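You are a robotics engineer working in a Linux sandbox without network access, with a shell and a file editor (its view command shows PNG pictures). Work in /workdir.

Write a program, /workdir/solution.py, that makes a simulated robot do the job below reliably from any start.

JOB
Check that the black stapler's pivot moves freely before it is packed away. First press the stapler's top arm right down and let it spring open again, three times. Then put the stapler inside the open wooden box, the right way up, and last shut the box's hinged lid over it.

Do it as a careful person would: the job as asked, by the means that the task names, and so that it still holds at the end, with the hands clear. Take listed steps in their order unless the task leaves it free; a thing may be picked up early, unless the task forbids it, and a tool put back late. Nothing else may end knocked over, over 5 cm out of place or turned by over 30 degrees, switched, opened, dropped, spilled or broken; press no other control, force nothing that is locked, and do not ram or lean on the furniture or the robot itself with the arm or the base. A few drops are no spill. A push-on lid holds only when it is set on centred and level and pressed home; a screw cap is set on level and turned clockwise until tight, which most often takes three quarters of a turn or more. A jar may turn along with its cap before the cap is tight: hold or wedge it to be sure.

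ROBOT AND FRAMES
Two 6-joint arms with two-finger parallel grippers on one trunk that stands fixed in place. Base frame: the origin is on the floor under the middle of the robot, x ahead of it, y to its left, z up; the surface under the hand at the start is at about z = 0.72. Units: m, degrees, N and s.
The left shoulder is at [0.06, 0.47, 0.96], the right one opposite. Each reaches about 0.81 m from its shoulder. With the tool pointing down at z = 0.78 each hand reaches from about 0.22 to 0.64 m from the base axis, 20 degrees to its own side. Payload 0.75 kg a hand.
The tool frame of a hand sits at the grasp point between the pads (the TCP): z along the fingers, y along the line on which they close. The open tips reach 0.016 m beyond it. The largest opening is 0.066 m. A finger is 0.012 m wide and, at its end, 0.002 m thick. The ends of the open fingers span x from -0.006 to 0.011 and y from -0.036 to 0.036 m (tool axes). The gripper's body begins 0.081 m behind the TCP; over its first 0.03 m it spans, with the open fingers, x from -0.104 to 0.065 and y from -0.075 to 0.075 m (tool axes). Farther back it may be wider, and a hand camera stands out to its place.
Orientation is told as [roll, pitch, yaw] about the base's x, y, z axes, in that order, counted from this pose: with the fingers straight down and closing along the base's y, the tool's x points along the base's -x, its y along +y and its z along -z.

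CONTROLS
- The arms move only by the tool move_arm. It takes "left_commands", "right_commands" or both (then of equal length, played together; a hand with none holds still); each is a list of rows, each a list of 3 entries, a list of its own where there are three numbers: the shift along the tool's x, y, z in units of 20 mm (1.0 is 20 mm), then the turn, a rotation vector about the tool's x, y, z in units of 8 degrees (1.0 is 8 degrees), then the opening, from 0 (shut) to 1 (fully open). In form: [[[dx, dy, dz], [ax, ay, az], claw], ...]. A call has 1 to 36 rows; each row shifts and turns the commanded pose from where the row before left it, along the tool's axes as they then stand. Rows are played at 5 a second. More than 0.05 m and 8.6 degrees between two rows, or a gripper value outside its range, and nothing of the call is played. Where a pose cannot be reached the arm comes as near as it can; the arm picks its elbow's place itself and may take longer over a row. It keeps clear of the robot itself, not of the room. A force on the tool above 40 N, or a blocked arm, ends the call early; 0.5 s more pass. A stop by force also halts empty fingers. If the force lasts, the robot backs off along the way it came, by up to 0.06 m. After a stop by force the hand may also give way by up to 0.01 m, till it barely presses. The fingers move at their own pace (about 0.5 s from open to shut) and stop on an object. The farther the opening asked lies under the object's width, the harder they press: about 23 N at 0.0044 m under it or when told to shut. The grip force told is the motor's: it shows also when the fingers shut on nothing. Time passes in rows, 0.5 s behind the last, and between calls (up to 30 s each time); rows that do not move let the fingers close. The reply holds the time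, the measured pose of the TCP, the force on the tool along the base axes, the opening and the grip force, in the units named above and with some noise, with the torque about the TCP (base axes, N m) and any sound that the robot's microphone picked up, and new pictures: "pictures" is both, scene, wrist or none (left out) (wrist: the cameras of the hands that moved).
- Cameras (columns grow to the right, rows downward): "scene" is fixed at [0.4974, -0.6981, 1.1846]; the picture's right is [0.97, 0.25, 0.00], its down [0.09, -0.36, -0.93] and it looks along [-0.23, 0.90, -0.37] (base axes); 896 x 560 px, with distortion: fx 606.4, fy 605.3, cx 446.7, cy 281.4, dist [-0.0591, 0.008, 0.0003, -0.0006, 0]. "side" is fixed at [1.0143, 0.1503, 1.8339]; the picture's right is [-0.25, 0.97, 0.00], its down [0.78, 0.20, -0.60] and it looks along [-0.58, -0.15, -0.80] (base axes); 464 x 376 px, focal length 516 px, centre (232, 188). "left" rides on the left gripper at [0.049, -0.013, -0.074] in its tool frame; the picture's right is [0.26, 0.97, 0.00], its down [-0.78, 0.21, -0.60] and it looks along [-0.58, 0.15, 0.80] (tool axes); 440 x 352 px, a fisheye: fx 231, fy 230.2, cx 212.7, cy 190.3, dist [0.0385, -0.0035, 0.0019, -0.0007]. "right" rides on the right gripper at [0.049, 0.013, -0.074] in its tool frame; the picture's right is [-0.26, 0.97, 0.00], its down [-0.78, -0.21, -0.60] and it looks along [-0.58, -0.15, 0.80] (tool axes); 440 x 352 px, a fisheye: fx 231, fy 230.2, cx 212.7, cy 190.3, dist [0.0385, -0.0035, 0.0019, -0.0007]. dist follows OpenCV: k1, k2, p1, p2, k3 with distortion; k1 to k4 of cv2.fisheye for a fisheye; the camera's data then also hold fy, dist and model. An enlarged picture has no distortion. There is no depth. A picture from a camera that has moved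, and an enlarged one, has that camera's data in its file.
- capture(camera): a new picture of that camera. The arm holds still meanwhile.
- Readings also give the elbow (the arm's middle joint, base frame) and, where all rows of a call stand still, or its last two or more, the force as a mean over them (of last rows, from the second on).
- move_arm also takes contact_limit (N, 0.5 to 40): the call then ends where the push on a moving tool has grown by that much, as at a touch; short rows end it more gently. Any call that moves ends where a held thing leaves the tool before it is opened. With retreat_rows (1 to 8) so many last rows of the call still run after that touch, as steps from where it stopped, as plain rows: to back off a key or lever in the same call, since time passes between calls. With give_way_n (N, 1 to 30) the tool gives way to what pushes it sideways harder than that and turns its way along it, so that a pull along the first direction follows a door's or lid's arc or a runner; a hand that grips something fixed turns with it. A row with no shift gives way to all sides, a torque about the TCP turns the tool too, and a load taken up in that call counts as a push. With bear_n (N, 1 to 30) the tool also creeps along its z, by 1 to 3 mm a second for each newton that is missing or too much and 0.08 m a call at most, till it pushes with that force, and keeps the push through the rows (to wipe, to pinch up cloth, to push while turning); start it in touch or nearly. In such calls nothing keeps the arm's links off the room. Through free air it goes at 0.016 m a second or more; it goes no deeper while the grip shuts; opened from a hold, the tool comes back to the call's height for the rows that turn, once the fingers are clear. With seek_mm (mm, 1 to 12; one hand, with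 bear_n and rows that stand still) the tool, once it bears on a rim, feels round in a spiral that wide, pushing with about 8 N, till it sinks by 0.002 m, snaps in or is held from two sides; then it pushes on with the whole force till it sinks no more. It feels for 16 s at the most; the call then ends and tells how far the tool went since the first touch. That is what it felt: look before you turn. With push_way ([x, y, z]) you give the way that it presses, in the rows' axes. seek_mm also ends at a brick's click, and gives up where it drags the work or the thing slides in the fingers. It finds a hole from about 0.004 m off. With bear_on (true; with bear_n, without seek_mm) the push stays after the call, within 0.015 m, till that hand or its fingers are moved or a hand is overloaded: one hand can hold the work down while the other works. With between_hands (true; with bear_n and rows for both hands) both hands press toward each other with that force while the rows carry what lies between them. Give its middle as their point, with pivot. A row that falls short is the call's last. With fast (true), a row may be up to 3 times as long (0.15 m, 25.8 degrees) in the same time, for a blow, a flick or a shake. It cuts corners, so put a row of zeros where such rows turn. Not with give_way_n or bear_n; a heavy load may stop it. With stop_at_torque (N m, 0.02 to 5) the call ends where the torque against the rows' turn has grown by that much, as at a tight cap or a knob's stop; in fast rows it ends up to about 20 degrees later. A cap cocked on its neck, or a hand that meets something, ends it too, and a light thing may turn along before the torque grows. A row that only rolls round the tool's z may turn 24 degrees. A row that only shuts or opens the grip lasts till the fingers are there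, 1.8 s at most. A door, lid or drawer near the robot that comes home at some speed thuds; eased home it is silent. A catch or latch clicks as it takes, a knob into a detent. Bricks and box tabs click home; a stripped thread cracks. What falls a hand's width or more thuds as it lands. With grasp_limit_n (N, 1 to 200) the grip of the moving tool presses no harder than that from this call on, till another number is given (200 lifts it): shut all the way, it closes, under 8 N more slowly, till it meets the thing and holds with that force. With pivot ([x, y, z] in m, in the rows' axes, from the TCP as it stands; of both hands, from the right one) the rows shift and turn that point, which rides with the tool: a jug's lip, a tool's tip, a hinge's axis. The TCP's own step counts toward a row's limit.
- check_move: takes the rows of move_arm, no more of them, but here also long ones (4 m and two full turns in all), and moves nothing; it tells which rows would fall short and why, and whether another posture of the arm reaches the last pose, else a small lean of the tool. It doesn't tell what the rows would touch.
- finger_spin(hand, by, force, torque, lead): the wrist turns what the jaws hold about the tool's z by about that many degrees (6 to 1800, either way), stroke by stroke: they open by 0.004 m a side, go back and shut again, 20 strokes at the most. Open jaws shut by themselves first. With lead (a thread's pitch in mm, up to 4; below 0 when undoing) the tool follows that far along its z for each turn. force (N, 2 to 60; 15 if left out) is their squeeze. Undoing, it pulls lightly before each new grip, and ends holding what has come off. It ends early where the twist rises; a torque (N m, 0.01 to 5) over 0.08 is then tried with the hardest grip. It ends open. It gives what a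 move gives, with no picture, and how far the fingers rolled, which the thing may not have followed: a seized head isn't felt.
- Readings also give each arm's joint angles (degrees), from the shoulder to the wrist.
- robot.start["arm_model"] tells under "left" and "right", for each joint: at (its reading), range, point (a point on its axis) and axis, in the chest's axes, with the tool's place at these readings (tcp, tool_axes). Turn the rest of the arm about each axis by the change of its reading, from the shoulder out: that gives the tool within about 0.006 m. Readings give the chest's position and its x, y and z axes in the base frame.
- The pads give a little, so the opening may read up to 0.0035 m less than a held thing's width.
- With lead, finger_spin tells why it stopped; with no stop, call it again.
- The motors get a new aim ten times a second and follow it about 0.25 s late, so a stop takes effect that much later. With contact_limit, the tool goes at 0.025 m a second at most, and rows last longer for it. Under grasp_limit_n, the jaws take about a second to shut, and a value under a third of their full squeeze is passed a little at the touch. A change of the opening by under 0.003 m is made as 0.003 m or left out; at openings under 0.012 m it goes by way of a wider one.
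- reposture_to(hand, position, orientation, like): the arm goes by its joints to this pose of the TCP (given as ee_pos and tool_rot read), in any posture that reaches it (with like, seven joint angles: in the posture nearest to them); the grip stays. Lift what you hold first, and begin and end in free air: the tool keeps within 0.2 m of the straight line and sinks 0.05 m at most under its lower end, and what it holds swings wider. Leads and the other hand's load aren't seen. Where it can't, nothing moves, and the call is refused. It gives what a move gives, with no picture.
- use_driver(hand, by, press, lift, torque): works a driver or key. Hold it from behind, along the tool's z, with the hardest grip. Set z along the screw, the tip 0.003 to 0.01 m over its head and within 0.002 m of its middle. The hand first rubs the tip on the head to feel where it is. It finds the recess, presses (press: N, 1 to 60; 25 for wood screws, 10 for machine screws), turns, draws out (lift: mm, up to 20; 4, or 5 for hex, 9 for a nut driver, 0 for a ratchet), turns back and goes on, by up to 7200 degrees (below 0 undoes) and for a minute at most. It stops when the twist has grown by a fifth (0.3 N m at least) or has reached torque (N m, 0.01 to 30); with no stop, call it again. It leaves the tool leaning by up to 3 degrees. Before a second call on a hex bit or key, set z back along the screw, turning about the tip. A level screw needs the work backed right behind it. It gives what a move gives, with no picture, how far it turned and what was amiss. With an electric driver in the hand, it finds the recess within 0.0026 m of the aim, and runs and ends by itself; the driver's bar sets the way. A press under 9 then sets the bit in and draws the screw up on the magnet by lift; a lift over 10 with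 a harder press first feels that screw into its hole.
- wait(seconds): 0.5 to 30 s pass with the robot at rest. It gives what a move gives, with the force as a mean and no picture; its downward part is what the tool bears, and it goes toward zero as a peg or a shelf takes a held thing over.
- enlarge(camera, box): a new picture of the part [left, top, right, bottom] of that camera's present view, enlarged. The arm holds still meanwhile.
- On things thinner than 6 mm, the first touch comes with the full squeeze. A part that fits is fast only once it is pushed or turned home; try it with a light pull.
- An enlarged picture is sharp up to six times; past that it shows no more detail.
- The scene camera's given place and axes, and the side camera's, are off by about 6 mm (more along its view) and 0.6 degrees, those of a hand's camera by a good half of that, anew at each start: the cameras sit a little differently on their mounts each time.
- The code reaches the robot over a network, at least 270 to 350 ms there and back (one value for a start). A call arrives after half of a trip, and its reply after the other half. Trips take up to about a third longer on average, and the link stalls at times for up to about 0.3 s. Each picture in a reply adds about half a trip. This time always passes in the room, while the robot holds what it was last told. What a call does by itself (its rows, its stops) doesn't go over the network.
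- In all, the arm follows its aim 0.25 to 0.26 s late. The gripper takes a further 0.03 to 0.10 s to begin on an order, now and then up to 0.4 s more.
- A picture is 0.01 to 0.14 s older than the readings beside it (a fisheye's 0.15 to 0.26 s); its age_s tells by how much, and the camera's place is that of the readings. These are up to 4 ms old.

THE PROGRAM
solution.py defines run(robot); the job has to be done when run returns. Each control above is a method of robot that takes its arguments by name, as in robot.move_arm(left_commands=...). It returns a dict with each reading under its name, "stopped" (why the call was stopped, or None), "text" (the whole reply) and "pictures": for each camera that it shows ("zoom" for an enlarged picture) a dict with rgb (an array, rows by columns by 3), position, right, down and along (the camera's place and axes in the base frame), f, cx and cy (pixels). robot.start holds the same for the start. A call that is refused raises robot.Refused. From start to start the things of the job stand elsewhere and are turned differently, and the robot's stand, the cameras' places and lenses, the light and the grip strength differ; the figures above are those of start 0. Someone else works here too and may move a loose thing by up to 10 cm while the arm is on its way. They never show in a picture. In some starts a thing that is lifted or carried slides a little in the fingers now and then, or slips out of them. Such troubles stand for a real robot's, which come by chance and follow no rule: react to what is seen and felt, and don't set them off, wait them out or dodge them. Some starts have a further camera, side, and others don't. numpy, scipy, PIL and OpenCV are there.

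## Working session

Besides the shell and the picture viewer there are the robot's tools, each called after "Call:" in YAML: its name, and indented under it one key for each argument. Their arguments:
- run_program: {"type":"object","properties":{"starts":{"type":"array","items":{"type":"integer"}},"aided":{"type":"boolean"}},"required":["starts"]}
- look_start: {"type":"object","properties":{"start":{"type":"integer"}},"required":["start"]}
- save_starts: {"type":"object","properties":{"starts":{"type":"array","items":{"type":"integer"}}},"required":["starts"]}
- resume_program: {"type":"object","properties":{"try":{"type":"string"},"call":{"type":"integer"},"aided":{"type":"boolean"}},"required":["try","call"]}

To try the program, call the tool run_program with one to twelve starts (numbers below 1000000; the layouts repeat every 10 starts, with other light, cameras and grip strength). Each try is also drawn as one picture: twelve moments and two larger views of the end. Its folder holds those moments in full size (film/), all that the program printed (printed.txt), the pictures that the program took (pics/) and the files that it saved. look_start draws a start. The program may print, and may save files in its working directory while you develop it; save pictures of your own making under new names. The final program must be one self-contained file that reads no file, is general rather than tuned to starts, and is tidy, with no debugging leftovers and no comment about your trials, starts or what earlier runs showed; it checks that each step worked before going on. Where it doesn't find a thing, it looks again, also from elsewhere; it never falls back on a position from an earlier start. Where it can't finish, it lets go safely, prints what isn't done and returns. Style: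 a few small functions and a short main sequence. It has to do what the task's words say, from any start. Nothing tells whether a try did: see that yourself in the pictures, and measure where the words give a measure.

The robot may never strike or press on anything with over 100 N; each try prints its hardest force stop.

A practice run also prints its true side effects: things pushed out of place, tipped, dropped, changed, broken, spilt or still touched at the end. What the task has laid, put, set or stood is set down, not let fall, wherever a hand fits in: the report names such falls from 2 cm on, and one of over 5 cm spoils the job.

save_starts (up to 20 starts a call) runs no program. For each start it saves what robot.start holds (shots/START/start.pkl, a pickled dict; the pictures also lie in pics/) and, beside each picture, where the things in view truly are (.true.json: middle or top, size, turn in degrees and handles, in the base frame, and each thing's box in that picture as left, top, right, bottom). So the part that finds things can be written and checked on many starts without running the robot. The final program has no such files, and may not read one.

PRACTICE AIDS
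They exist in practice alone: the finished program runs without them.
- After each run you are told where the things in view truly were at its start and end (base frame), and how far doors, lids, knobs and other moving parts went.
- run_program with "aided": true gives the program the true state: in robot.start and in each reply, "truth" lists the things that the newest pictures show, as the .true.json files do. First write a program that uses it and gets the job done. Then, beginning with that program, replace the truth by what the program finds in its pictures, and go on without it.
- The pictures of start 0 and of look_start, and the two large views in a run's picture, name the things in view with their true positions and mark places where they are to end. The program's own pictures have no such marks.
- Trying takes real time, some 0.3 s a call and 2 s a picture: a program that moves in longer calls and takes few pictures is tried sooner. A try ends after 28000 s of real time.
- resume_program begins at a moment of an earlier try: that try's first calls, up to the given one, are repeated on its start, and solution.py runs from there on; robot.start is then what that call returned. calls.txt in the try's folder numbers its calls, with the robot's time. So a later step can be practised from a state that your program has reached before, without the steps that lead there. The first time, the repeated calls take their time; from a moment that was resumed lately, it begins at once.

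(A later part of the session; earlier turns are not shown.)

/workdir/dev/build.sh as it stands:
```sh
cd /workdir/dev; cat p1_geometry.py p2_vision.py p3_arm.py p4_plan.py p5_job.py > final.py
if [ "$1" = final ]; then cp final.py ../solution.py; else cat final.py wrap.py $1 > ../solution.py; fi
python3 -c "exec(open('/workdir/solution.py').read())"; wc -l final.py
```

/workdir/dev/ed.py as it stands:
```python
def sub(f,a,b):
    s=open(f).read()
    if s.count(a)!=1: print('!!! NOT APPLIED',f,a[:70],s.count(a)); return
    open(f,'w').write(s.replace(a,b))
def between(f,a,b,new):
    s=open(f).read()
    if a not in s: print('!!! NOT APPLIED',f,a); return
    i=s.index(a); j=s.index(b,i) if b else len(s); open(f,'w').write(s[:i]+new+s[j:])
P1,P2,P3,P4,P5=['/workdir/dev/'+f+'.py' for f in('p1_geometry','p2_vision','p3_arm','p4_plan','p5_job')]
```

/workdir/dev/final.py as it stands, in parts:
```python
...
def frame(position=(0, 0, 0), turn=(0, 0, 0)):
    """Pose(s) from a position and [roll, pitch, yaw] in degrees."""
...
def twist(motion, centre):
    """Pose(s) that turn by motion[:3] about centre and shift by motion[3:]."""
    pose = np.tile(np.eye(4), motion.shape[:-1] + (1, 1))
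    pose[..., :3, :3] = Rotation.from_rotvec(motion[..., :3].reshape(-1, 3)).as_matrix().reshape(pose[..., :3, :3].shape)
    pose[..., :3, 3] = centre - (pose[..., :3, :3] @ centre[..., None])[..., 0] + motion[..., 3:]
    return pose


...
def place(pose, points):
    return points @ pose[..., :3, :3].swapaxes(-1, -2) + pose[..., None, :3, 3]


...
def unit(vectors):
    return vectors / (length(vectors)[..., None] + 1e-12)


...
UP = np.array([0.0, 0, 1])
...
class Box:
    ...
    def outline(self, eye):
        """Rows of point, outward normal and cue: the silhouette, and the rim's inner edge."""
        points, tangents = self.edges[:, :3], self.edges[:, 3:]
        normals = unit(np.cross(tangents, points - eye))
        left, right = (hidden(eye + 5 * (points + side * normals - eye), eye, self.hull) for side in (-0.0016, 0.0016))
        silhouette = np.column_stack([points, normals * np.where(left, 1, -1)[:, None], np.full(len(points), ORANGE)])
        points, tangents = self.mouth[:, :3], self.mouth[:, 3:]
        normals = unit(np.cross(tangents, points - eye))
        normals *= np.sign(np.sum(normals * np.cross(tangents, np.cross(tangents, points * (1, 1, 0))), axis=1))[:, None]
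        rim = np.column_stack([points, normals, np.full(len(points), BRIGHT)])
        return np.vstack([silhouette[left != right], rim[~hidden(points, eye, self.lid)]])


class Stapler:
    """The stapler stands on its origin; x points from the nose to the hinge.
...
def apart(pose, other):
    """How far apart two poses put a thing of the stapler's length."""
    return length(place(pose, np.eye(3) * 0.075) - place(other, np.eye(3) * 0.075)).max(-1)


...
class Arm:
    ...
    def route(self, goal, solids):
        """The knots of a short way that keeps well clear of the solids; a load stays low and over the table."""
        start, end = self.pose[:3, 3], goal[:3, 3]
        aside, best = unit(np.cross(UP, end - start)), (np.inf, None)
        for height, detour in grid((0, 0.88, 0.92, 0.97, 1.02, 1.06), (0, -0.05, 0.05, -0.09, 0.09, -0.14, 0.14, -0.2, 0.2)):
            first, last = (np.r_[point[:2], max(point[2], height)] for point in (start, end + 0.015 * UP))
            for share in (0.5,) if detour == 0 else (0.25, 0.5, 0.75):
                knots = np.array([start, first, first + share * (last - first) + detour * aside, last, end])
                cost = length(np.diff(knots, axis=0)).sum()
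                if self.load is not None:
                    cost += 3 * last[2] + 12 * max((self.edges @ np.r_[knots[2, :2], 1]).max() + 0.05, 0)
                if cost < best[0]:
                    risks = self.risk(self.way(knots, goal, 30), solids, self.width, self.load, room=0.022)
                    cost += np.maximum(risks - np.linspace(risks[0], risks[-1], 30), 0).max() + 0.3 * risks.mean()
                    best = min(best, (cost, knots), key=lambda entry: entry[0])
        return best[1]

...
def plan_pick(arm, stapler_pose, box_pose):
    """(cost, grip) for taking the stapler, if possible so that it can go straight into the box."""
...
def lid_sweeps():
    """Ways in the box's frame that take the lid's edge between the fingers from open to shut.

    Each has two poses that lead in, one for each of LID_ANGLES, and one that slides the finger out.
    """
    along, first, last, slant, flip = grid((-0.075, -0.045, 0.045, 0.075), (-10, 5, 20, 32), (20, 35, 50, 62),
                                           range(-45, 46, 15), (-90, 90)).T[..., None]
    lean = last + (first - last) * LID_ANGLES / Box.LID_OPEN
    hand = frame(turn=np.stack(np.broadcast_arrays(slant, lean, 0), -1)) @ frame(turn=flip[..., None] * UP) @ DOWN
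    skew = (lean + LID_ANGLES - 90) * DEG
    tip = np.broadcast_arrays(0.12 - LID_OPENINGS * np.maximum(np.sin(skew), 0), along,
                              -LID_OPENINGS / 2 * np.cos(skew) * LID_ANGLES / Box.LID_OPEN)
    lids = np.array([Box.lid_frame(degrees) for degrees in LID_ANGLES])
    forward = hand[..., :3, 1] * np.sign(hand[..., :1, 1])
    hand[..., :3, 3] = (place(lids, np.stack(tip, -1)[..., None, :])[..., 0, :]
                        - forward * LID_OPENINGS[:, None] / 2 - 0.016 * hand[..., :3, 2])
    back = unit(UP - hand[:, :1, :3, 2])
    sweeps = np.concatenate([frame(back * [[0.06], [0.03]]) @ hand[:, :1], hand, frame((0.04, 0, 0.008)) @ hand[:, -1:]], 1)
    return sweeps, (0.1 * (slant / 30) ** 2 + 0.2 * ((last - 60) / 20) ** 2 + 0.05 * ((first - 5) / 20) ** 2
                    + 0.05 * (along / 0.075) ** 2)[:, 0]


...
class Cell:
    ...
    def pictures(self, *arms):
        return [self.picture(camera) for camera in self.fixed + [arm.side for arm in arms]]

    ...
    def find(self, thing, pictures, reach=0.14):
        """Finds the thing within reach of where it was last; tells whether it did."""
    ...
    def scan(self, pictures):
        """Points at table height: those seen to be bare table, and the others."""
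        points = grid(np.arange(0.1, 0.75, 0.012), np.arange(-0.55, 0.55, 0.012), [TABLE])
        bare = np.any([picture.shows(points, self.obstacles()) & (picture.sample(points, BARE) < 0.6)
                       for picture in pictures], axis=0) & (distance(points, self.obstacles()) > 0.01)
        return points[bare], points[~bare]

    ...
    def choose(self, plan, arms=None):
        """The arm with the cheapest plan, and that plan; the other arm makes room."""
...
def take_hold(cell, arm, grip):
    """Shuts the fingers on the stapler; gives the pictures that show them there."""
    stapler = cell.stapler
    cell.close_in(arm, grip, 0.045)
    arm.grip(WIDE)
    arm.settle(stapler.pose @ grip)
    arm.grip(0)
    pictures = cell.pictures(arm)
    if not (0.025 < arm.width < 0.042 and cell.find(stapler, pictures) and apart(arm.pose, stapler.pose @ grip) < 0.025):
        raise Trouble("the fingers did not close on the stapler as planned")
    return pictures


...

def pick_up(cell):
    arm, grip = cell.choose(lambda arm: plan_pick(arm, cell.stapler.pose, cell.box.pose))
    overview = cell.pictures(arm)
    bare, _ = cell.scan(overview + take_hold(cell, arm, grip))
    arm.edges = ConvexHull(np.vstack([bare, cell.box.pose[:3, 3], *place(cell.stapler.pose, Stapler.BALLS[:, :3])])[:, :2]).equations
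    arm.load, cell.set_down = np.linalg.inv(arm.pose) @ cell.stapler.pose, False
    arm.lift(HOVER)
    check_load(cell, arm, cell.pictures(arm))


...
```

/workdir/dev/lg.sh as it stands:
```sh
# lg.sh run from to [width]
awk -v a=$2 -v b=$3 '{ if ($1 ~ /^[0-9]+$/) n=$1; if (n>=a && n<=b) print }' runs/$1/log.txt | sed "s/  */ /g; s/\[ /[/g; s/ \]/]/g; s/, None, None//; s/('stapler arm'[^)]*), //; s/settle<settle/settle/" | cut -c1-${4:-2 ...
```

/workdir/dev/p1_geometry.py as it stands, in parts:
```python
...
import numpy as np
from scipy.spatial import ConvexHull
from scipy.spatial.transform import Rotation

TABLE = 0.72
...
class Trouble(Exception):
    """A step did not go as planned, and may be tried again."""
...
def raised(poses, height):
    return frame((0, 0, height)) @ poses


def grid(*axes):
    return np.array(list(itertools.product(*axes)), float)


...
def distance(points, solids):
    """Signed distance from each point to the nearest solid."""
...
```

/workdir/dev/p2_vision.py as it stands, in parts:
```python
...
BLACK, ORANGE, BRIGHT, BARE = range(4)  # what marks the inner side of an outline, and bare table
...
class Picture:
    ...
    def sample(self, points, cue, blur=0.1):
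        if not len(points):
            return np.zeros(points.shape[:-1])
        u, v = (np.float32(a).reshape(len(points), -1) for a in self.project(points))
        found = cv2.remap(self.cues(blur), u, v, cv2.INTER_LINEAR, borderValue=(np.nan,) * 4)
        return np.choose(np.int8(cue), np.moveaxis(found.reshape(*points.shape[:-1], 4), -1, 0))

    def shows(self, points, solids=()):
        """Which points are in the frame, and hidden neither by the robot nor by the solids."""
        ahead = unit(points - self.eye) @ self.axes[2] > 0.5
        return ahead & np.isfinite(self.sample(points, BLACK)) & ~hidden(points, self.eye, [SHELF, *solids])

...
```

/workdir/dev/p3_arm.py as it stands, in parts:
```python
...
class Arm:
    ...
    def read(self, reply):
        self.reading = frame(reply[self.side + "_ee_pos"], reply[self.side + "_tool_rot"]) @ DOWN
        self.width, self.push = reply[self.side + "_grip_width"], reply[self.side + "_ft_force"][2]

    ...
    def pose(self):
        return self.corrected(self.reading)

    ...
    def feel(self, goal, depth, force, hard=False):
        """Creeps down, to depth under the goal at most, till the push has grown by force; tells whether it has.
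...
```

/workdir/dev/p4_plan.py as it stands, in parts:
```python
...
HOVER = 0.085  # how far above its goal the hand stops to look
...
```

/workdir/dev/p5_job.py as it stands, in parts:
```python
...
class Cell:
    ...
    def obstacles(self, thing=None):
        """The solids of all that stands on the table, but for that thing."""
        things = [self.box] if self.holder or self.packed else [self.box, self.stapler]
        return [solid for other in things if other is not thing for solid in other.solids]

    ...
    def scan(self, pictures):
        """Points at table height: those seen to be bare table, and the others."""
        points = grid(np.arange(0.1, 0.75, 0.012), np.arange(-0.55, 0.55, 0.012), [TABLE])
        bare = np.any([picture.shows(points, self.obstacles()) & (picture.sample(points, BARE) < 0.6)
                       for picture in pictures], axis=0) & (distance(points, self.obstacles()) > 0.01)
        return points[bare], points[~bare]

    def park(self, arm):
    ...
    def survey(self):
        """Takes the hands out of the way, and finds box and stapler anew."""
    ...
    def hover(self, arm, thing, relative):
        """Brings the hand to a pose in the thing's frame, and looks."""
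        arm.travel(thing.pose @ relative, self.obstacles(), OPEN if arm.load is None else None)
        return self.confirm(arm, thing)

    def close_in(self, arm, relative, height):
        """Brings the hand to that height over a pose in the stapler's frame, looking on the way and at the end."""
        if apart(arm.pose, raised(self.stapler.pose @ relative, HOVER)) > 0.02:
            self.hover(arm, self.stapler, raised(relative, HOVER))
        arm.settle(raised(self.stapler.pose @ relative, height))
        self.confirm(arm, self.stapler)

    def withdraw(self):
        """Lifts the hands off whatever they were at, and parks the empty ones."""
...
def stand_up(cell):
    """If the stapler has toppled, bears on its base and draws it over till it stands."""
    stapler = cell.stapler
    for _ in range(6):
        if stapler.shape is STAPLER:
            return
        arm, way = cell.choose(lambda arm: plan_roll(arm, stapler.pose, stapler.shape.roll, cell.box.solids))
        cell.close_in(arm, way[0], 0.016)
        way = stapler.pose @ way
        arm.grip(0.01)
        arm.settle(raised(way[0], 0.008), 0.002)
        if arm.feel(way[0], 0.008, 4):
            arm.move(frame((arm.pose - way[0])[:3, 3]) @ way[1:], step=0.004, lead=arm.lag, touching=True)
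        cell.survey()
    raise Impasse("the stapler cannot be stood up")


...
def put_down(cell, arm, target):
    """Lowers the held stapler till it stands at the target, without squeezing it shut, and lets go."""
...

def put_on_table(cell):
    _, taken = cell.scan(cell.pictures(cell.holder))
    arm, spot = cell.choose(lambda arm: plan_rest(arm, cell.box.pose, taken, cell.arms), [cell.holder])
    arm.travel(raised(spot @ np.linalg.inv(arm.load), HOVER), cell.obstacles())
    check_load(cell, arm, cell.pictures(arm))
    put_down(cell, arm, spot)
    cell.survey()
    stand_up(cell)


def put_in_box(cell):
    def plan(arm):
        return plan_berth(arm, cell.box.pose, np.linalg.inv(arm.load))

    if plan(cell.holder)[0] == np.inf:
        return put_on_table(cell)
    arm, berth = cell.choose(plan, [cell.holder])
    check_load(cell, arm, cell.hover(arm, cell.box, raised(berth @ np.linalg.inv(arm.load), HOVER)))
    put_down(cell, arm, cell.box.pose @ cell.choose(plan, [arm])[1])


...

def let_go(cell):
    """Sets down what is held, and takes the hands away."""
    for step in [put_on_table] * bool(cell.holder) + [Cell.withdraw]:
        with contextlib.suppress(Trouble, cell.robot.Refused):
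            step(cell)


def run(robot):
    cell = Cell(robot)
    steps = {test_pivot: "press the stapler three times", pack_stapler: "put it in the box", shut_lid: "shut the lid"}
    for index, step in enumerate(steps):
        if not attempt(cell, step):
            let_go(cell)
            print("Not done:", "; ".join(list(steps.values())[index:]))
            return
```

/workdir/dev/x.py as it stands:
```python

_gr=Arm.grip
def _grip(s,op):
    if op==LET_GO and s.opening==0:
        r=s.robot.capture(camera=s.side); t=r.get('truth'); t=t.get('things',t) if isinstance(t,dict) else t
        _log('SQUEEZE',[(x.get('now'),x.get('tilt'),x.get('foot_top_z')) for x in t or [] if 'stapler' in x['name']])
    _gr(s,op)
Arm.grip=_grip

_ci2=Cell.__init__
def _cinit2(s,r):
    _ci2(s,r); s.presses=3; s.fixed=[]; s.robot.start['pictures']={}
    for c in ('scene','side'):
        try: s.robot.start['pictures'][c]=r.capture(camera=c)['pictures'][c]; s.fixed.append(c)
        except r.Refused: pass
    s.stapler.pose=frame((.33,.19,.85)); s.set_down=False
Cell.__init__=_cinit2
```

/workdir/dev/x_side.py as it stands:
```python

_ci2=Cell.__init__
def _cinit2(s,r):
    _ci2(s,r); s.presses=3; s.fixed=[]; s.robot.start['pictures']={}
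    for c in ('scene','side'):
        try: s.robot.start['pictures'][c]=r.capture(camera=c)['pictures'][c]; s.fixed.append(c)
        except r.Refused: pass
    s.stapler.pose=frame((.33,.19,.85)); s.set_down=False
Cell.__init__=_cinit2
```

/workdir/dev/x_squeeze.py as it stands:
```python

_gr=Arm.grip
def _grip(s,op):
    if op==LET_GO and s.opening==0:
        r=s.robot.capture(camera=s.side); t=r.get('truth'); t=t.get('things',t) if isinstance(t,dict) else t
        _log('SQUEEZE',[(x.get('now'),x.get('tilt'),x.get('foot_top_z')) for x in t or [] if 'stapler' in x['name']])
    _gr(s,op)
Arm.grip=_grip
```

View /workdir/m.png

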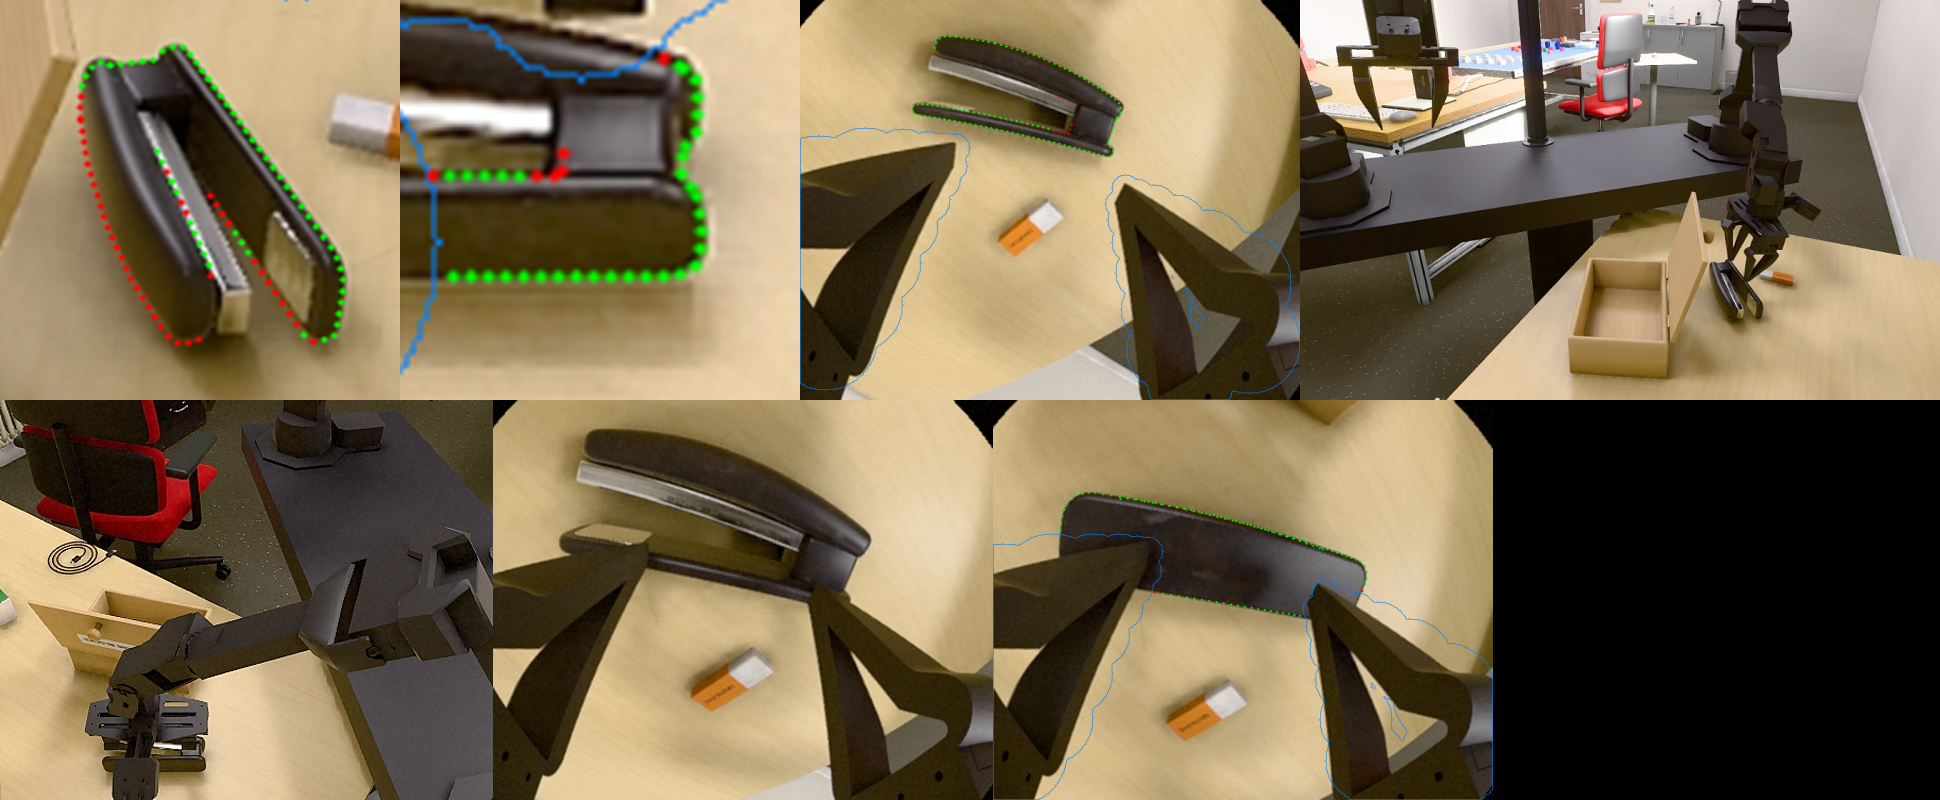

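```bash
cd /workdir; cat > /tmp/e.py <<'E'
exec(open('dev/ed.py').read())
sub(P5,"""        cell.close_in(arm, way[0], 0.016)
        way = stapler.pose @ way
""","""        cell.hover(arm, stapler, raised(way[0], HOVER))
        way = stapler.pose @ way
""")
E
python3 /tmp/e.py; cat dev/x_squeeze.py dev/x_side.py > dev/x.py; sh dev/build.sh x.py; sed -n '200,245p' runs/025_start49/calls.txt | cut -c1-120; sed -n '190,204p' runs/023_start49/calls.txt | cut -c1-120
```

```text
1221 final.py
200 308.5 s move_arm
201 308.9 s capture
202 309.4 s capture
203 317.8 s move_arm
204 321.0 s move_arm
205 321.4 s capture
206 321.9 s capture
207 322.4 s capture
208 323.0 s capture
209 361.5 s move_arm
210 363.1 s move_arm
211 363.5 s capture
212 364.0 s capture
213 364.5 s capture
214 366.5 s move_arm
215 367.7 s move_arm
216 369.0 s move_arm
217 370.2 s move_arm
218 371.2 s move_arm
219 372.3 s move_arm
220 373.4 s move_arm
221 374.4 s move_arm
222 374.8 s capture
223 375.4 s capture
224 375.9 s capture
225 378.1 s move_arm
226 379.7 s move_arm
227 380.8 s move_arm
228 381.9 s move_arm
229 382.9 s move_arm
230 384.0 s move_arm
231 385.0 s move_arm
232 386.1 s move_arm
233 387.1 s move_arm
234 388.2 s move_arm
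235 393.8 s move_arm
236 395.3 s move_arm
237 398.1 s move_arm
238 402.6 s move_arm
239 403.0 s capture
240 403.6 s capture
241 434.1 s move_arm
242 434.4 s capture
243 435.0 s capture
244 435.5 s capture
245 446.8 s move_arm
190 283.6 s move_arm
191 285.0 s move_arm
192 285.4 s capture
193 286.0 s capture
194 286.5 s capture
195 289.9 s move_arm
196 290.3 s capture
197 290.9 s capture
198 291.4 s capture
199 298.9 s move_arm
200 304.8 s move_arm
201 305.1 s capture
202 305.7 s capture
203 320.5 s move_arm
204 320.9 s capture
```

Call:
resume_program:
  try: "025_start49"
  call: 238
  aided: true

```text
start 49: the program ran to its end; ended at 619 s after 103 calls; force stops 0; side effects: none; picture: runs/026_start49/film.png
truly, at the start (base frame, m): stapler arm middle [0.328, 0.13, 0.761], turned to -0.0 degrees (shut 0.0, open 9.0); stapler middle [0.327, 0.13, 0.736], turned -2.0 degrees; block box top [0.467, -0.015, 0.726], turned -116.0 degrees; block box lid middle [0.508, 0.067, 0.858], turned to 104.0 degrees (shut 0.0, open 104.0); block box middle [0.467, -0.015, 0.754], turned -116.0 degrees; eraser middle [0.453, 0.312, 0.726], turned -135.0 degrees
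truly, at the end (base frame, m): stapler arm middle [0.464, -0.015, 0.767], turned to -0.0 degrees (shut 0.0, open 9.0); stapler middle [0.465, -0.016, 0.742], turned 146.0 degrees; block box top [0.467, -0.013, 0.726], turned -117.0 degrees; block box lid middle [0.466, -0.015, 0.792], turned to -0.0 degrees (shut 0.0, open 104.0); USB cable connector middle [0.523, -0.301, 0.723], turned -135.0 degrees; USB cable connector middle [0.598, -0.293, 0.723], turned 45.0 degrees; block box middle [0.467, -0.013, 0.754], turned -117.0 degrees; USB cable middle [0.601, -0.304, 0.722]
truly, parts that move: stapler arm turns from 0 (shut) to 9 (open) degrees: -0 at the start, -0 to 2.5 on the way, -0 at the end; block box lid turns from 0 (shut) to 104 (open) degrees: 104 at the start, -0 to 104 on the way, -0 at the end
```

```bash
cd /workdir; sh dev/lg.sh 026_start49 0 60 190
```

```text
 3 t=410 l travel<park at [0.2008 0.6587 1.0575] lag [0.8 0.7 -2.5 -1. -0.7 -0.2] F [0.6, -2.0, 6.1] w 0.066 span 0.38 
 5 SEE box [0.4711 -0.0112 0.72 0. 0. -115.9] [0.7 0.79] [250 182] ev 189 others []
 5 SEE stapler-90 [0.4658 0.1935 0.72 -0. -0. 168.8] [0.48 0.67] [101 123] ev 63 others [(50, 24), (11, 163), (10, 162), (10, 10), (3, 12), (3, 155)]
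 5 SEE stapler-90 [0.4657 0.1934 0.72 -0. -0. 168.8] [0.48 0.67] [101 123] ev 63 others [(46, 18), (19, 150), (11, 9), (9, 161), (8, 193), (1, 17)]
 6 t=446 l travel<view at [0.4968 0.3706 0.935] lag [-0.2 -0. 5. -0.6 -0.5 0.] F [0.6, 0.2, 4.5] w 0.066 span 0.477 
 truth [('stapler', [0.466, 0.206, 0.739], 169.0, 91), ('block box', [0.467, -0.015, 0.754], -116.0, 0)]
 9 SEE stapler-90 [0.464 0.1904 0.72 -0. -0. 167.9] [0.51 0. 0.73] [101 0 88] ev 57 others [(46, 21), (24, 4), (20, 18), (12, 164), (11, 152), (10, 160)] [1.8 -1.1 -1.8 -1. 0.8 -0.2 -1.]
 10 t=459 l travel<hover at [0.4634 0.2179 0.8647] lag [2.2 -2.5 7.3 -0.6 -0.8 -0.3] F [2.2, -1.5, 5.3] w 0.066 span 0.476 
 truth [('stapler', [0.466, 0.206, 0.739], 169.0, 91), ('block box', [0.467, -0.015, 0.754], -116.0, 0)]
 13 SEE stapler-90 [0.4642 0.1835 0.72 -0. 0. 168.3] [0.5 0.67 0.69] [101 63 130] ev 89 others [] [6.4 -1.6 -1.6 -0. 2.7 -0.5 -4.7]
 14 t=463 l grip<_grip at [0.4621 0.219 0.8626] lag [1. -3.6 5.2 -0.7 -0.5 -0.3] F [2.3, -1.4, 3.4] w 0.0105 span 0.476 
 15 t=465 l settle at [0.46 0.2155 0.8483] lag [-0.6 -1.4 3.6 -1. -0.3 -0.2] F [-14.0, 9.1, -0.3] w 0.0105 span 0.479 
 16 t=466 l settle at [0.4609 0.2141 0.8351] lag [-1.2 -0.7 3.2 -0.7 0.2 -0.] F [-13.0, 7.7, 2.4] w 0.0105 span 0.48 
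 17 t=467 l settle at [0.4643 0.2108 0.825] lag [1.5 -3.2 5.8 -0.8 -0.2 -0.] F [-2.9, 2.5, 4.1] w 0.0105 span 0.481 
 18 t=468 l settle at [0.4623 0.2121 0.8135] lag [2.2 -4.5 7. -0.9 -0.8 -0.1] F [3.0, -1.8, 6.1] w 0.0105 span 0.476 
 19 t=470 l settle at [0.46 0.214 0.7992] lag [0.6 -3.8 5.3 -0.4 -0.5 -0.2] F [-4.7, 2.9, 4.7] w 0.0105 span 0.476 
 20 t=471 l settle at [0.4615 0.2128 0.7875] lag [0.5 -4.3 6.4 -0.3 -0.4 -0.3] F [-3.2, 1.5, 5.9] w 0.0105 span 0.476 
 21 t=472 l settle at [0.4629 0.2119 0.7816] lag [1.8 -5.7 7.3 -0.8 -0.8 -0.5] F [3.1, -2.0, 5.8] w 0.0105 span 0.475 
 22 t=473 l settle at [0.461 0.2129 0.779] lag [1.3 -6.2 5.7 -0.9 -0.6 -0.5] F [-3.7, 2.6, 3.6] w 0.0105 span 0.475 
 settled [-0.2 -0.6 -1.4 0. 0.9 -0.1]
 23 t=474 l feel<stand_up at [0.4601 0.2142 0.7758] lag [-0.2 -5.3 5.7 -0.8 0. -0.5] F [-4.1, 1.3, 4.5] w 0.0105 span 0.475 
 24 t=475 l feel<stand_up at [0.4615 0.2138 0.7732] lag [1.2 -5.7 6.6 -0.9 -0.4 -0.5] F [-1.4, -0.1, 5.5] w 0.0105 span 0.475 
 25 t=476 l feel<stand_up at [0.4621 0.2135 0.7704] lag [1.8 -6. 7.3 -0.9 -0.6 -0.4] F [2.3, -2.2, 5.1] w 0.0105 span 0.475 
 26 t=477 l feel<stand_up at [0.4617 0.2139 0.7662] lag [1.4 -5.6 6.6 -0.9 -0.5 -0.5] F [-0.5, 0.0, 4.6] w 0.0105 span 0.474 
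 27 t=478 l feel<stand_up at [0.4625 0.2133 0.765] lag [2.2 -6.2 8.9 -1.1 -0.7 -0.3] F [-1.6, -0.4, 8.1] w 0.0105 span 0.475 
 28 t=484 l stand_up<attempt at [0.4795 0.2886 0.7458] lag [2.7 -8.1 4.5 -0.7 -0.8 -0.1] F [3.1, -2.0, 2.7] w 0.0105 span 0.461 
 29 t=485 l grip<_grip at [0.4782 0.2889 0.745] lag [1.4 -7.8 3.7 -0.6 -0.6 -0.] F [4.3, -2.5, 3.1] w 0.0456 span 0.461 
 30 t=489 l lift<withdraw at [0.4738 0.2871 0.8769] lag [-4.7 -1.6 -15.4 0.1 1.5 -0.2] F [-0.1, 0.5, -8.5] w 0.0456 span 0.477 
 32 t=498 l travel<park at [0.1994 0.6574 1.0585] lag [-0.8 -0.8 -1.7 -1.2 -0.8 -0.4] F [0.1, 1.3, 5.3] w 0.0456 span 0.382 
 34 SEE box [0.4702 -0.0113 0.72 0. 0. -116.] [0.7 0.79] [250 192] ev 193 others []
 34 SEE stapler [0.4741 0.2396 0.72 0. -0. 169.5] [0.75 0.79] [86 95] ev 78 others [(-2, 20), (-17, 44), (-28, 33)]
 34 SEE stapler [0.474 0.2396 0.72 0. -0. 169.5] [0.75 0.79] [86 95] ev 85 others [(40, 150), (25, 3), (24, 12), (24, 10), (22, 157), (12, 151)]
 truth [('stapler', [0.473, 0.241, 0.736], 170.0, 0), ('block box', [0.467, -0.015, 0.754], -116.0, 0)]
 38 t=514 l travel<hover at [0.4634 0.2391 0.8549] lag [-2. -1.7 5.6 -0.4 0. 0.] F [-7.6, 6.2, 3.3] w 0.066 span 0.41 
 truth [('stapler', [0.473, 0.241, 0.736], 170.0, 0), ('block box', [0.467, -0.015, 0.754], -116.0, 0)]
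 41 SEE stapler [0.4655 0.2401 0.72 0. -0. 169.5] [0.75 0.76 0.76] [84 71 86] ev 106 others [] [1.9 -1.3 -1.8 -0.5 5.5 0.6 -9.6]
 42 t=517 l settle at [0.461 0.2369 0.8447] lag [2.1 -6.1 8. -0.6 -0.9 -0.1] F [1.6, -1.6, 5.5] w 0.066 span 0.405 
 43 t=518 l settle at [0.4564 0.2414 0.8318] lag [1.6 -6. 7.9 -0.9 -0.7 -0.3] F [1.8, -2.5, 4.9] w 0.066 span 0.399 
 44 t=520 l settle at [0.457 0.2421 0.8193] lag [1.7 -5.2 8. -0.8 -0.9 -0.2] F [2.5, -0.9, 6.5] w 0.066 span 0.397 
 45 t=521 l settle at [0.4563 0.2409 0.8083] lag [1. -5.6 7.1 -0.8 -0.9 -0.3] F [-1.8, 0.4, 4.4] w 0.066 span 0.396 
 settled [-0.4 -0.8 -0.7 0.1 0.2 -0.]
 truth [('stapler', [0.473, 0.241, 0.736], 170.0, 0), ('block box', [0.467, -0.015, 0.754], -116.0, 0)]
 48 SEE stapler [0.4742 0.2412 0.72 0. -0. 169.5] [0.75 0.76 0.77] [79 64 103] ev 111 others [] [-0.7 -2.9 -1.5 0.9 5.4 0.2 -5.7]
 49 t=524 l grip<_grip at [0.4543 0.2418 0.807] lag [0. -5.8 5.9 -0.8 -0.5 -0.1] F [-1.7, 1.7, 4.5] w 0.0581 span 0.397 
 50 t=526 l settle at [0.4635 0.2438 0.7933] lag [-1.8 -4.9 5.2 -0.7 -0.6 -0.4] F [-12.2, 7.2, 3.4] w 0.0581 span 0.409 
 51 t=527 l settle at [0.465 0.2432 0.7796] lag [-2.1 -4.5 4.6 -0.5 -0.2 -0.6] F [-10.2, 7.1, 4.2] w 0.0581 span 0.411 
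 52 t=528 l settle at [0.468 0.2415 0.7682] lag [0.6 -5.9 6.3 -0.8 -0.5 -0.6] F [-1.4, 1.1, 6.0] w 0.0581 span 0.412 
 53 t=529 l settle at [0.4676 0.2432 0.7648] lag [2.8 -5.5 7.2 -0.8 -0.7 -0.] F [-1.5, 2.4, 5.0] w 0.0581 span 0.411 
 settled [2.2 0.4 0.9 0.1 -0.3 0.6]
 54 t=531 l grip<_grip at [0.4676 0.2435 0.7642] lag [2.8 -5.2 6.6 -0.6 -1. -0.2] F [1.4, -0.9, 3.6] w 0.033 span 0.411 
 truth [('stapler', [0.472, 0.239, 0.737], 170.0, 2), ('block box', [0.467, -0.015, 0.754], -116.0, 0)]
 57 SEE stapler [0.4733 0.2401 0.72 -0. -0. 169.4] [0.68 0.71 0.76] [56 46 74] ev 72 others [] [-2.1 -2. -2. 1.6 5.1 0. -1.8]
 58 t=536 l lift<pick_up at [0.4604 0.2448 0.854] lag [-6.3 1. -17. 0.8 1.8 -0.3] F [0.7, -0.5, -12.2] w 0.035 span 0.42 
 truth [('stapler', [0.469, 0.237, 0.816], 170.0, 7), ('block box', [0.467, -0.015, 0.754], -116.0, 0)]
```

View /workdir/runs/026_start49/film.png

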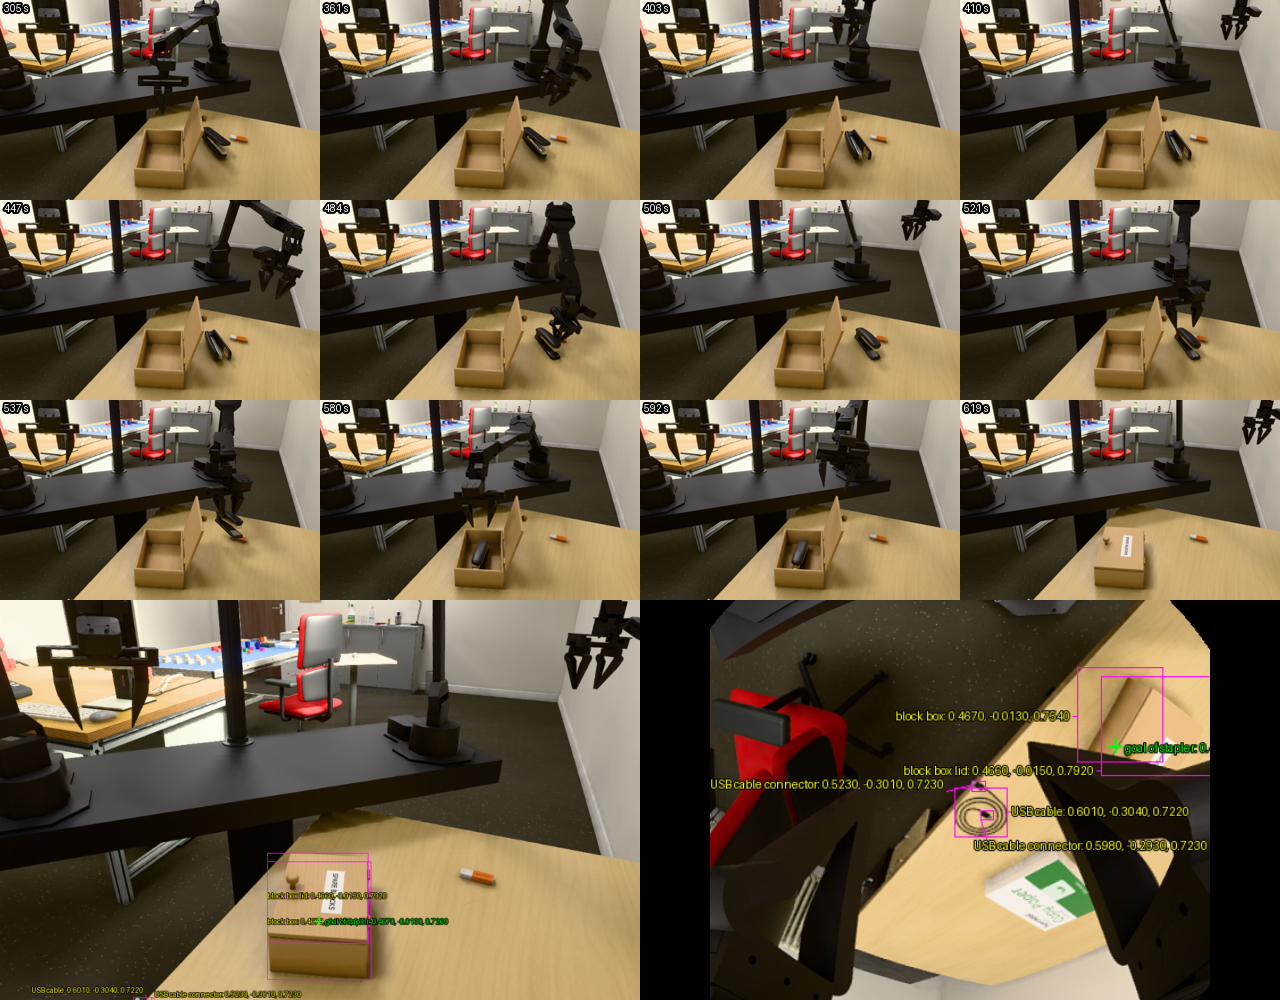

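```bash
cd /workdir; export OMP_NUM_THREADS=1 OPENBLAS_NUM_THREADS=1; cat > /tmp/e.py <<'E'
exec(open('dev/ed.py').read())
sub(P5,"""        points = grid(np.arange(0.1, 0.75, 0.012), np.arange(-0.55, 0.55, 0.012), [TABLE])
        bare = np.any([picture.shows(points, self.obstacles()) & (picture.sample(points, BARE) < 0.6)
                       for picture in pictures], axis=0) & (distance(points, self.obstacles()) > 0.01)
        return points[bare], points[~bare]
""","""        rows, solids = np.arange(0.1, 0.75, 0.012), self.obstacles()
        points = grid(rows, np.arange(-0.55, 0.55, 0.012), [TABLE])
        bare = np.any([picture.shows(points, solids) & (picture.sample(points, BARE) < 0.6) for picture in pictures], 0)
        bare = binary_opening(bare.reshape(len(rows), -1), np.ones((3, 3))).ravel() & (distance(points, solids) > 0.01)
        return points[bare], points[~bare]
""")
sub(P1,"from scipy.spatial import ConvexHull\n","from scipy.ndimage import binary_opening\nfrom scipy.spatial import ConvexHull\n")
sub(P5,"""    put_down(cell, arm, spot)
    cell.survey()
    stand_up(cell)
""","""    put_down(cell, arm, spot)
""")
sub(P5,"""        return put_on_table(cell)
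""","""        put_on_table(cell)
        raise Trouble("the stapler has to be gripped anew")
""")
between(P5,"def let_go(cell):","def run(robot):",'''def let_go(cell):
    """Sets down what is held, on a free spot or else on what is below, and takes the hands away."""
    mishaps = contextlib.suppress(Trouble, cell.robot.Refused)
    with mishaps:
        if cell.holder:
            put_on_table(cell)
    with mishaps:
        arm = cell.holder
        if arm and arm.feel(arm.pose, arm.pose[2, 3] - TABLE - 0.03, 3.5):
            arm.load = None
    with mishaps:
        cell.withdraw()


''')
E
cat dev/ed.py; python3 /tmp/e.py; sh dev/build.sh; grep -n -B2 -A22 "^def let_go" dev/p5_job.py; cat dev/t27.py; python3 dev/t27.py 2 6 15 12 16 5 0 3
```

```text
def sub(f,a,b):
    s=open(f).read()
    if s.count(a)!=1: print('!!! NOT APPLIED',f,a[:70],s.count(a)); return
    open(f,'w').write(s.replace(a,b))
def between(f,a,b,new):
    s=open(f).read()
    if a not in s: print('!!! NOT APPLIED',f,a); return
    i=s.index(a); j=s.index(b,i) if b else len(s); open(f,'w').write(s[:i]+new+s[j:])
P1,P2,P3,P4,P5=['/workdir/dev/'+f+'.py' for f in('p1_geometry','p2_vision','p3_arm','p4_plan','p5_job')]
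1229 final.py
371-
372-
373:def let_go(cell):
374-    """Sets down what is held, on a free spot or else on what is below, and takes the hands away."""
375-    mishaps = contextlib.suppress(Trouble, cell.robot.Refused)
376-    with mishaps:
377-        if cell.holder:
378-            put_on_table(cell)
379-    with mishaps:
380-        arm = cell.holder
381-        if arm and arm.feel(arm.pose, arm.pose[2, 3] - TABLE - 0.03, 3.5):
382-            arm.load = None
383-    with mishaps:
384-        cell.withdraw()
385-
386-
387-def run(robot):
388-    cell = Cell(robot)
389-    steps = {test_pivot: "press the stapler three times", pack_stapler: "put it in the box", shut_lid: "shut the lid"}
390-    for index, step in enumerate(steps):
391-        if not attempt(cell, step):
392-            let_go(cell)
393-            print("Not done:", "; ".join(list(steps.values())[index:]))
394-            return
__name__='x'; exec(open('/workdir/dev/t17.py').read())
ims=[]
for s in map(int,sys.argv[1:]):
    S,X=LAY[s%10,'stapler'],LAY[s%10,'block box']
    r=pickle.load(open(f'shots/{s}/start.pkl','rb')); cell=cell_of(r); cell.box.pose,cell.stapler.pose=X,S
    bare,_=cell.scan([cell.picture(c) for c in r['pictures']])
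    im=np.zeros((330,200,3),np.uint8); px=lambda p:(int((p[0]-.09)*300),int((.55-p[1])*300))
    for p in bare: cv2.circle(im,px(p),1,(0,200,255),-1)
    for i in ConvexHull(bare[:,:2]).simplices: cv2.line(im,px(bare[i[0]]),px(bare[i[1]]),(0,255,0),1)
    cv2.polylines(im,[np.array([px(p) for p in place(X,np.array([[.07,.104,0],[.07,-.104,0],[-.07,-.104,0],[-.07,.104,0]]))])],True,(255,255,255))
    cv2.line(im,*[px(p) for p in place(S,np.array([[.07,0,0],[-.07,0,0]]))],(255,0,255),4)
    cv2.putText(im,str(s),(3,320),0,.6,(255,255,255),1); ims.append(im)
cv2.imwrite('m.png',np.vstack([np.hstack(ims[:len(ims)//2]),np.hstack(ims[len(ims)//2:])]))
```

View /workdir/m.png

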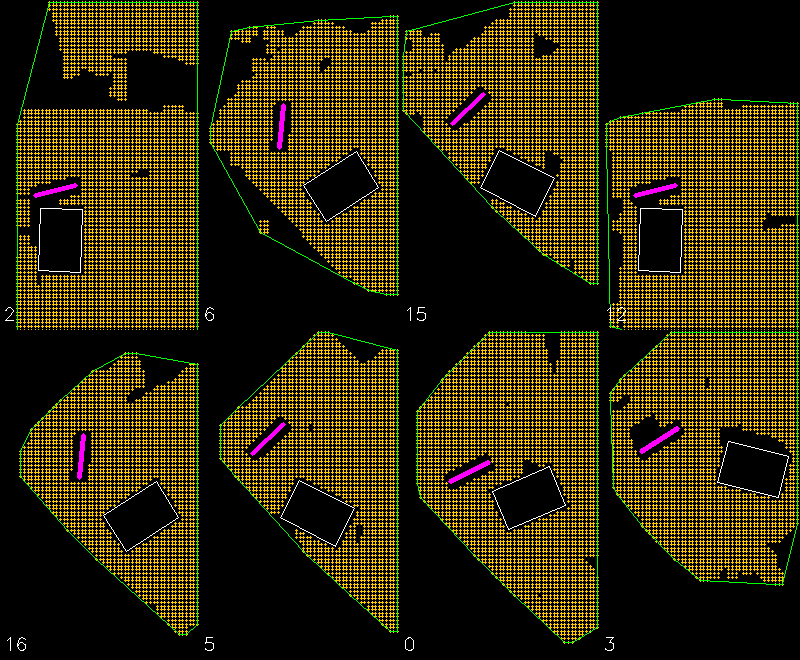

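```bash
cd /workdir; export OMP_NUM_THREADS=1 OPENBLAS_NUM_THREADS=1; cat > /tmp/e.py <<'E'
exec(open('dev/ed.py').read())
sub(P5,"""        bare = binary_opening(bare.reshape(len(rows), -1), np.ones((3, 3))).ravel() & (distance(points, solids) > 0.01)
""","""        patches = ndimage.label(ndimage.binary_opening(bare.reshape(len(rows), -1), np.ones((3, 3))))[0].ravel()
        bare = (patches == 1 + np.bincount(patches, minlength=2)[1:].argmax()) & (distance(points, solids) > 0.01)
""")
sub(P5,'"""Points at table height: those seen to be bare table, and the others."""','"""Points at table height: the largest patch that is seen to be bare table, and the others."""')
sub(P1,"from scipy.ndimage import binary_opening\n","from scipy import ndimage\n")
sub(P1,"""    pose[..., :3, :3] = Rotation.from_rotvec(motion[..., :3].reshape(-1, 3)).as_matrix().reshape(pose[..., :3, :3].shape)
""","""    rotation = Rotation.from_rotvec(motion[..., :3].reshape(-1, 3))
    pose[..., :3, :3] = rotation.as_matrix().reshape(motion.shape[:-1] + (3, 3))
""")
sub(P2,"""        normals *= np.sign(np.sum(normals * np.cross(tangents, np.cross(tangents, points * (1, 1, 0))), axis=1))[:, None]
""","""        inward = np.cross(tangents, np.cross(tangents, points * (1, 1, 0)))
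        normals *= np.sign(np.sum(normals * inward, axis=1))[:, None]
""")
sub(P3,"""        for height, detour in grid((0, 0.88, 0.92, 0.97, 1.02, 1.06), (0, -0.05, 0.05, -0.09, 0.09, -0.14, 0.14, -0.2, 0.2)):
""","""        heights, detours = (0, 0.88, 0.92, 0.97, 1.02, 1.06), (0, -0.05, 0.05, -0.09, 0.09, -0.14, 0.14, -0.2, 0.2)
        for height, detour in grid(heights, detours):
""")
sub(P4,"""    back = unit(UP - hand[:, :1, :3, 2])
    sweeps = np.concatenate([frame(back * [[0.06], [0.03]]) @ hand[:, :1], hand, frame((0.04, 0, 0.008)) @ hand[:, -1:]], 1)
    return sweeps, (0.1 * (slant / 30) ** 2 + 0.2 * ((last - 60) / 20) ** 2 + 0.05 * ((first - 5) / 20) ** 2
                    + 0.05 * (along / 0.075) ** 2)[:, 0]
""","""    lead_in = frame(unit(UP - hand[:, :1, :3, 2]) * [[0.06], [0.03]]) @ hand[:, :1]
    slide_out = frame((0.04, 0, 0.008)) @ hand[:, -1:]
    costs = (0.1 * (slant / 30) ** 2 + 0.2 * ((last - 60) / 20) ** 2 + 0.05 * ((first - 5) / 20) ** 2
             + 0.05 * (along / 0.075) ** 2)
    return np.concatenate([lead_in, hand, slide_out], 1), costs[:, 0]
""")
sub(P5,"""    if not (0.025 < arm.width < 0.042 and cell.find(stapler, pictures) and apart(arm.pose, stapler.pose @ grip) < 0.025):
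""","""    gripped = 0.025 < arm.width < 0.042
    if not (gripped and cell.find(stapler, pictures) and apart(arm.pose, stapler.pose @ grip) < 0.025):
""")
sub(P5,"""def pick_up(cell):
    arm, grip = cell.choose(lambda arm: plan_pick(arm, cell.stapler.pose, cell.box.pose))
    overview = cell.pictures(arm)
    bare, _ = cell.scan(overview + take_hold(cell, arm, grip))
    arm.edges = ConvexHull(np.vstack([bare, cell.box.pose[:3, 3], *place(cell.stapler.pose, Stapler.BALLS[:, :3])])[:, :2]).equations
    arm.load, cell.set_down = np.linalg.inv(arm.pose) @ cell.stapler.pose, False
""","""def pick_up(cell):
    stapler, box = cell.stapler, cell.box
    arm, grip = cell.choose(lambda arm: plan_pick(arm, stapler.pose, box.pose))
    overview = cell.pictures(arm)
    bare, _ = cell.scan(overview + take_hold(cell, arm, grip))
    on_table = np.vstack([bare, box.pose[:3, 3], place(stapler.pose, Stapler.BALLS[:, :3])])
    arm.edges = ConvexHull(on_table[:, :2]).equations
    arm.load, cell.set_down = np.linalg.inv(arm.pose) @ stapler.pose, False
""")
E
python3 /tmp/e.py; sh dev/build.sh; awk 'length>120{print FILENAME": "FNR": "length}' dev/p[1-5]*.py; python3 -m pyflakes dev/final.py 2>&1 | head; python3 dev/t27.py 2 6 15 12 16 5 0 3; cat dev/sum.sh
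```

```text
1237 final.py
python3.13: No module named pyflakes
# sum.sh RUN : short digest of each try of a run
for d in runs/$1_start*; do echo "$d: $(grep -c . $d/log.txt) lines; $(grep -o 'drag_out<\|travel<put_on_table\|travel<view' $d/log.txt | sort | uniq -c | tr '\n' ' ') $(grep 'PRINT\|Traceback' $d/log.txt | sed 's/PRINT //' | tr '\n' '|' | cut -c1-400) $(grep SQUEEZE $d/log.txt | sed 's/, (None.*//; s/SQUEEZE \[/sq/' | tr '\n' ' ') $(grep '^mem' $d/log.txt)"; done
```

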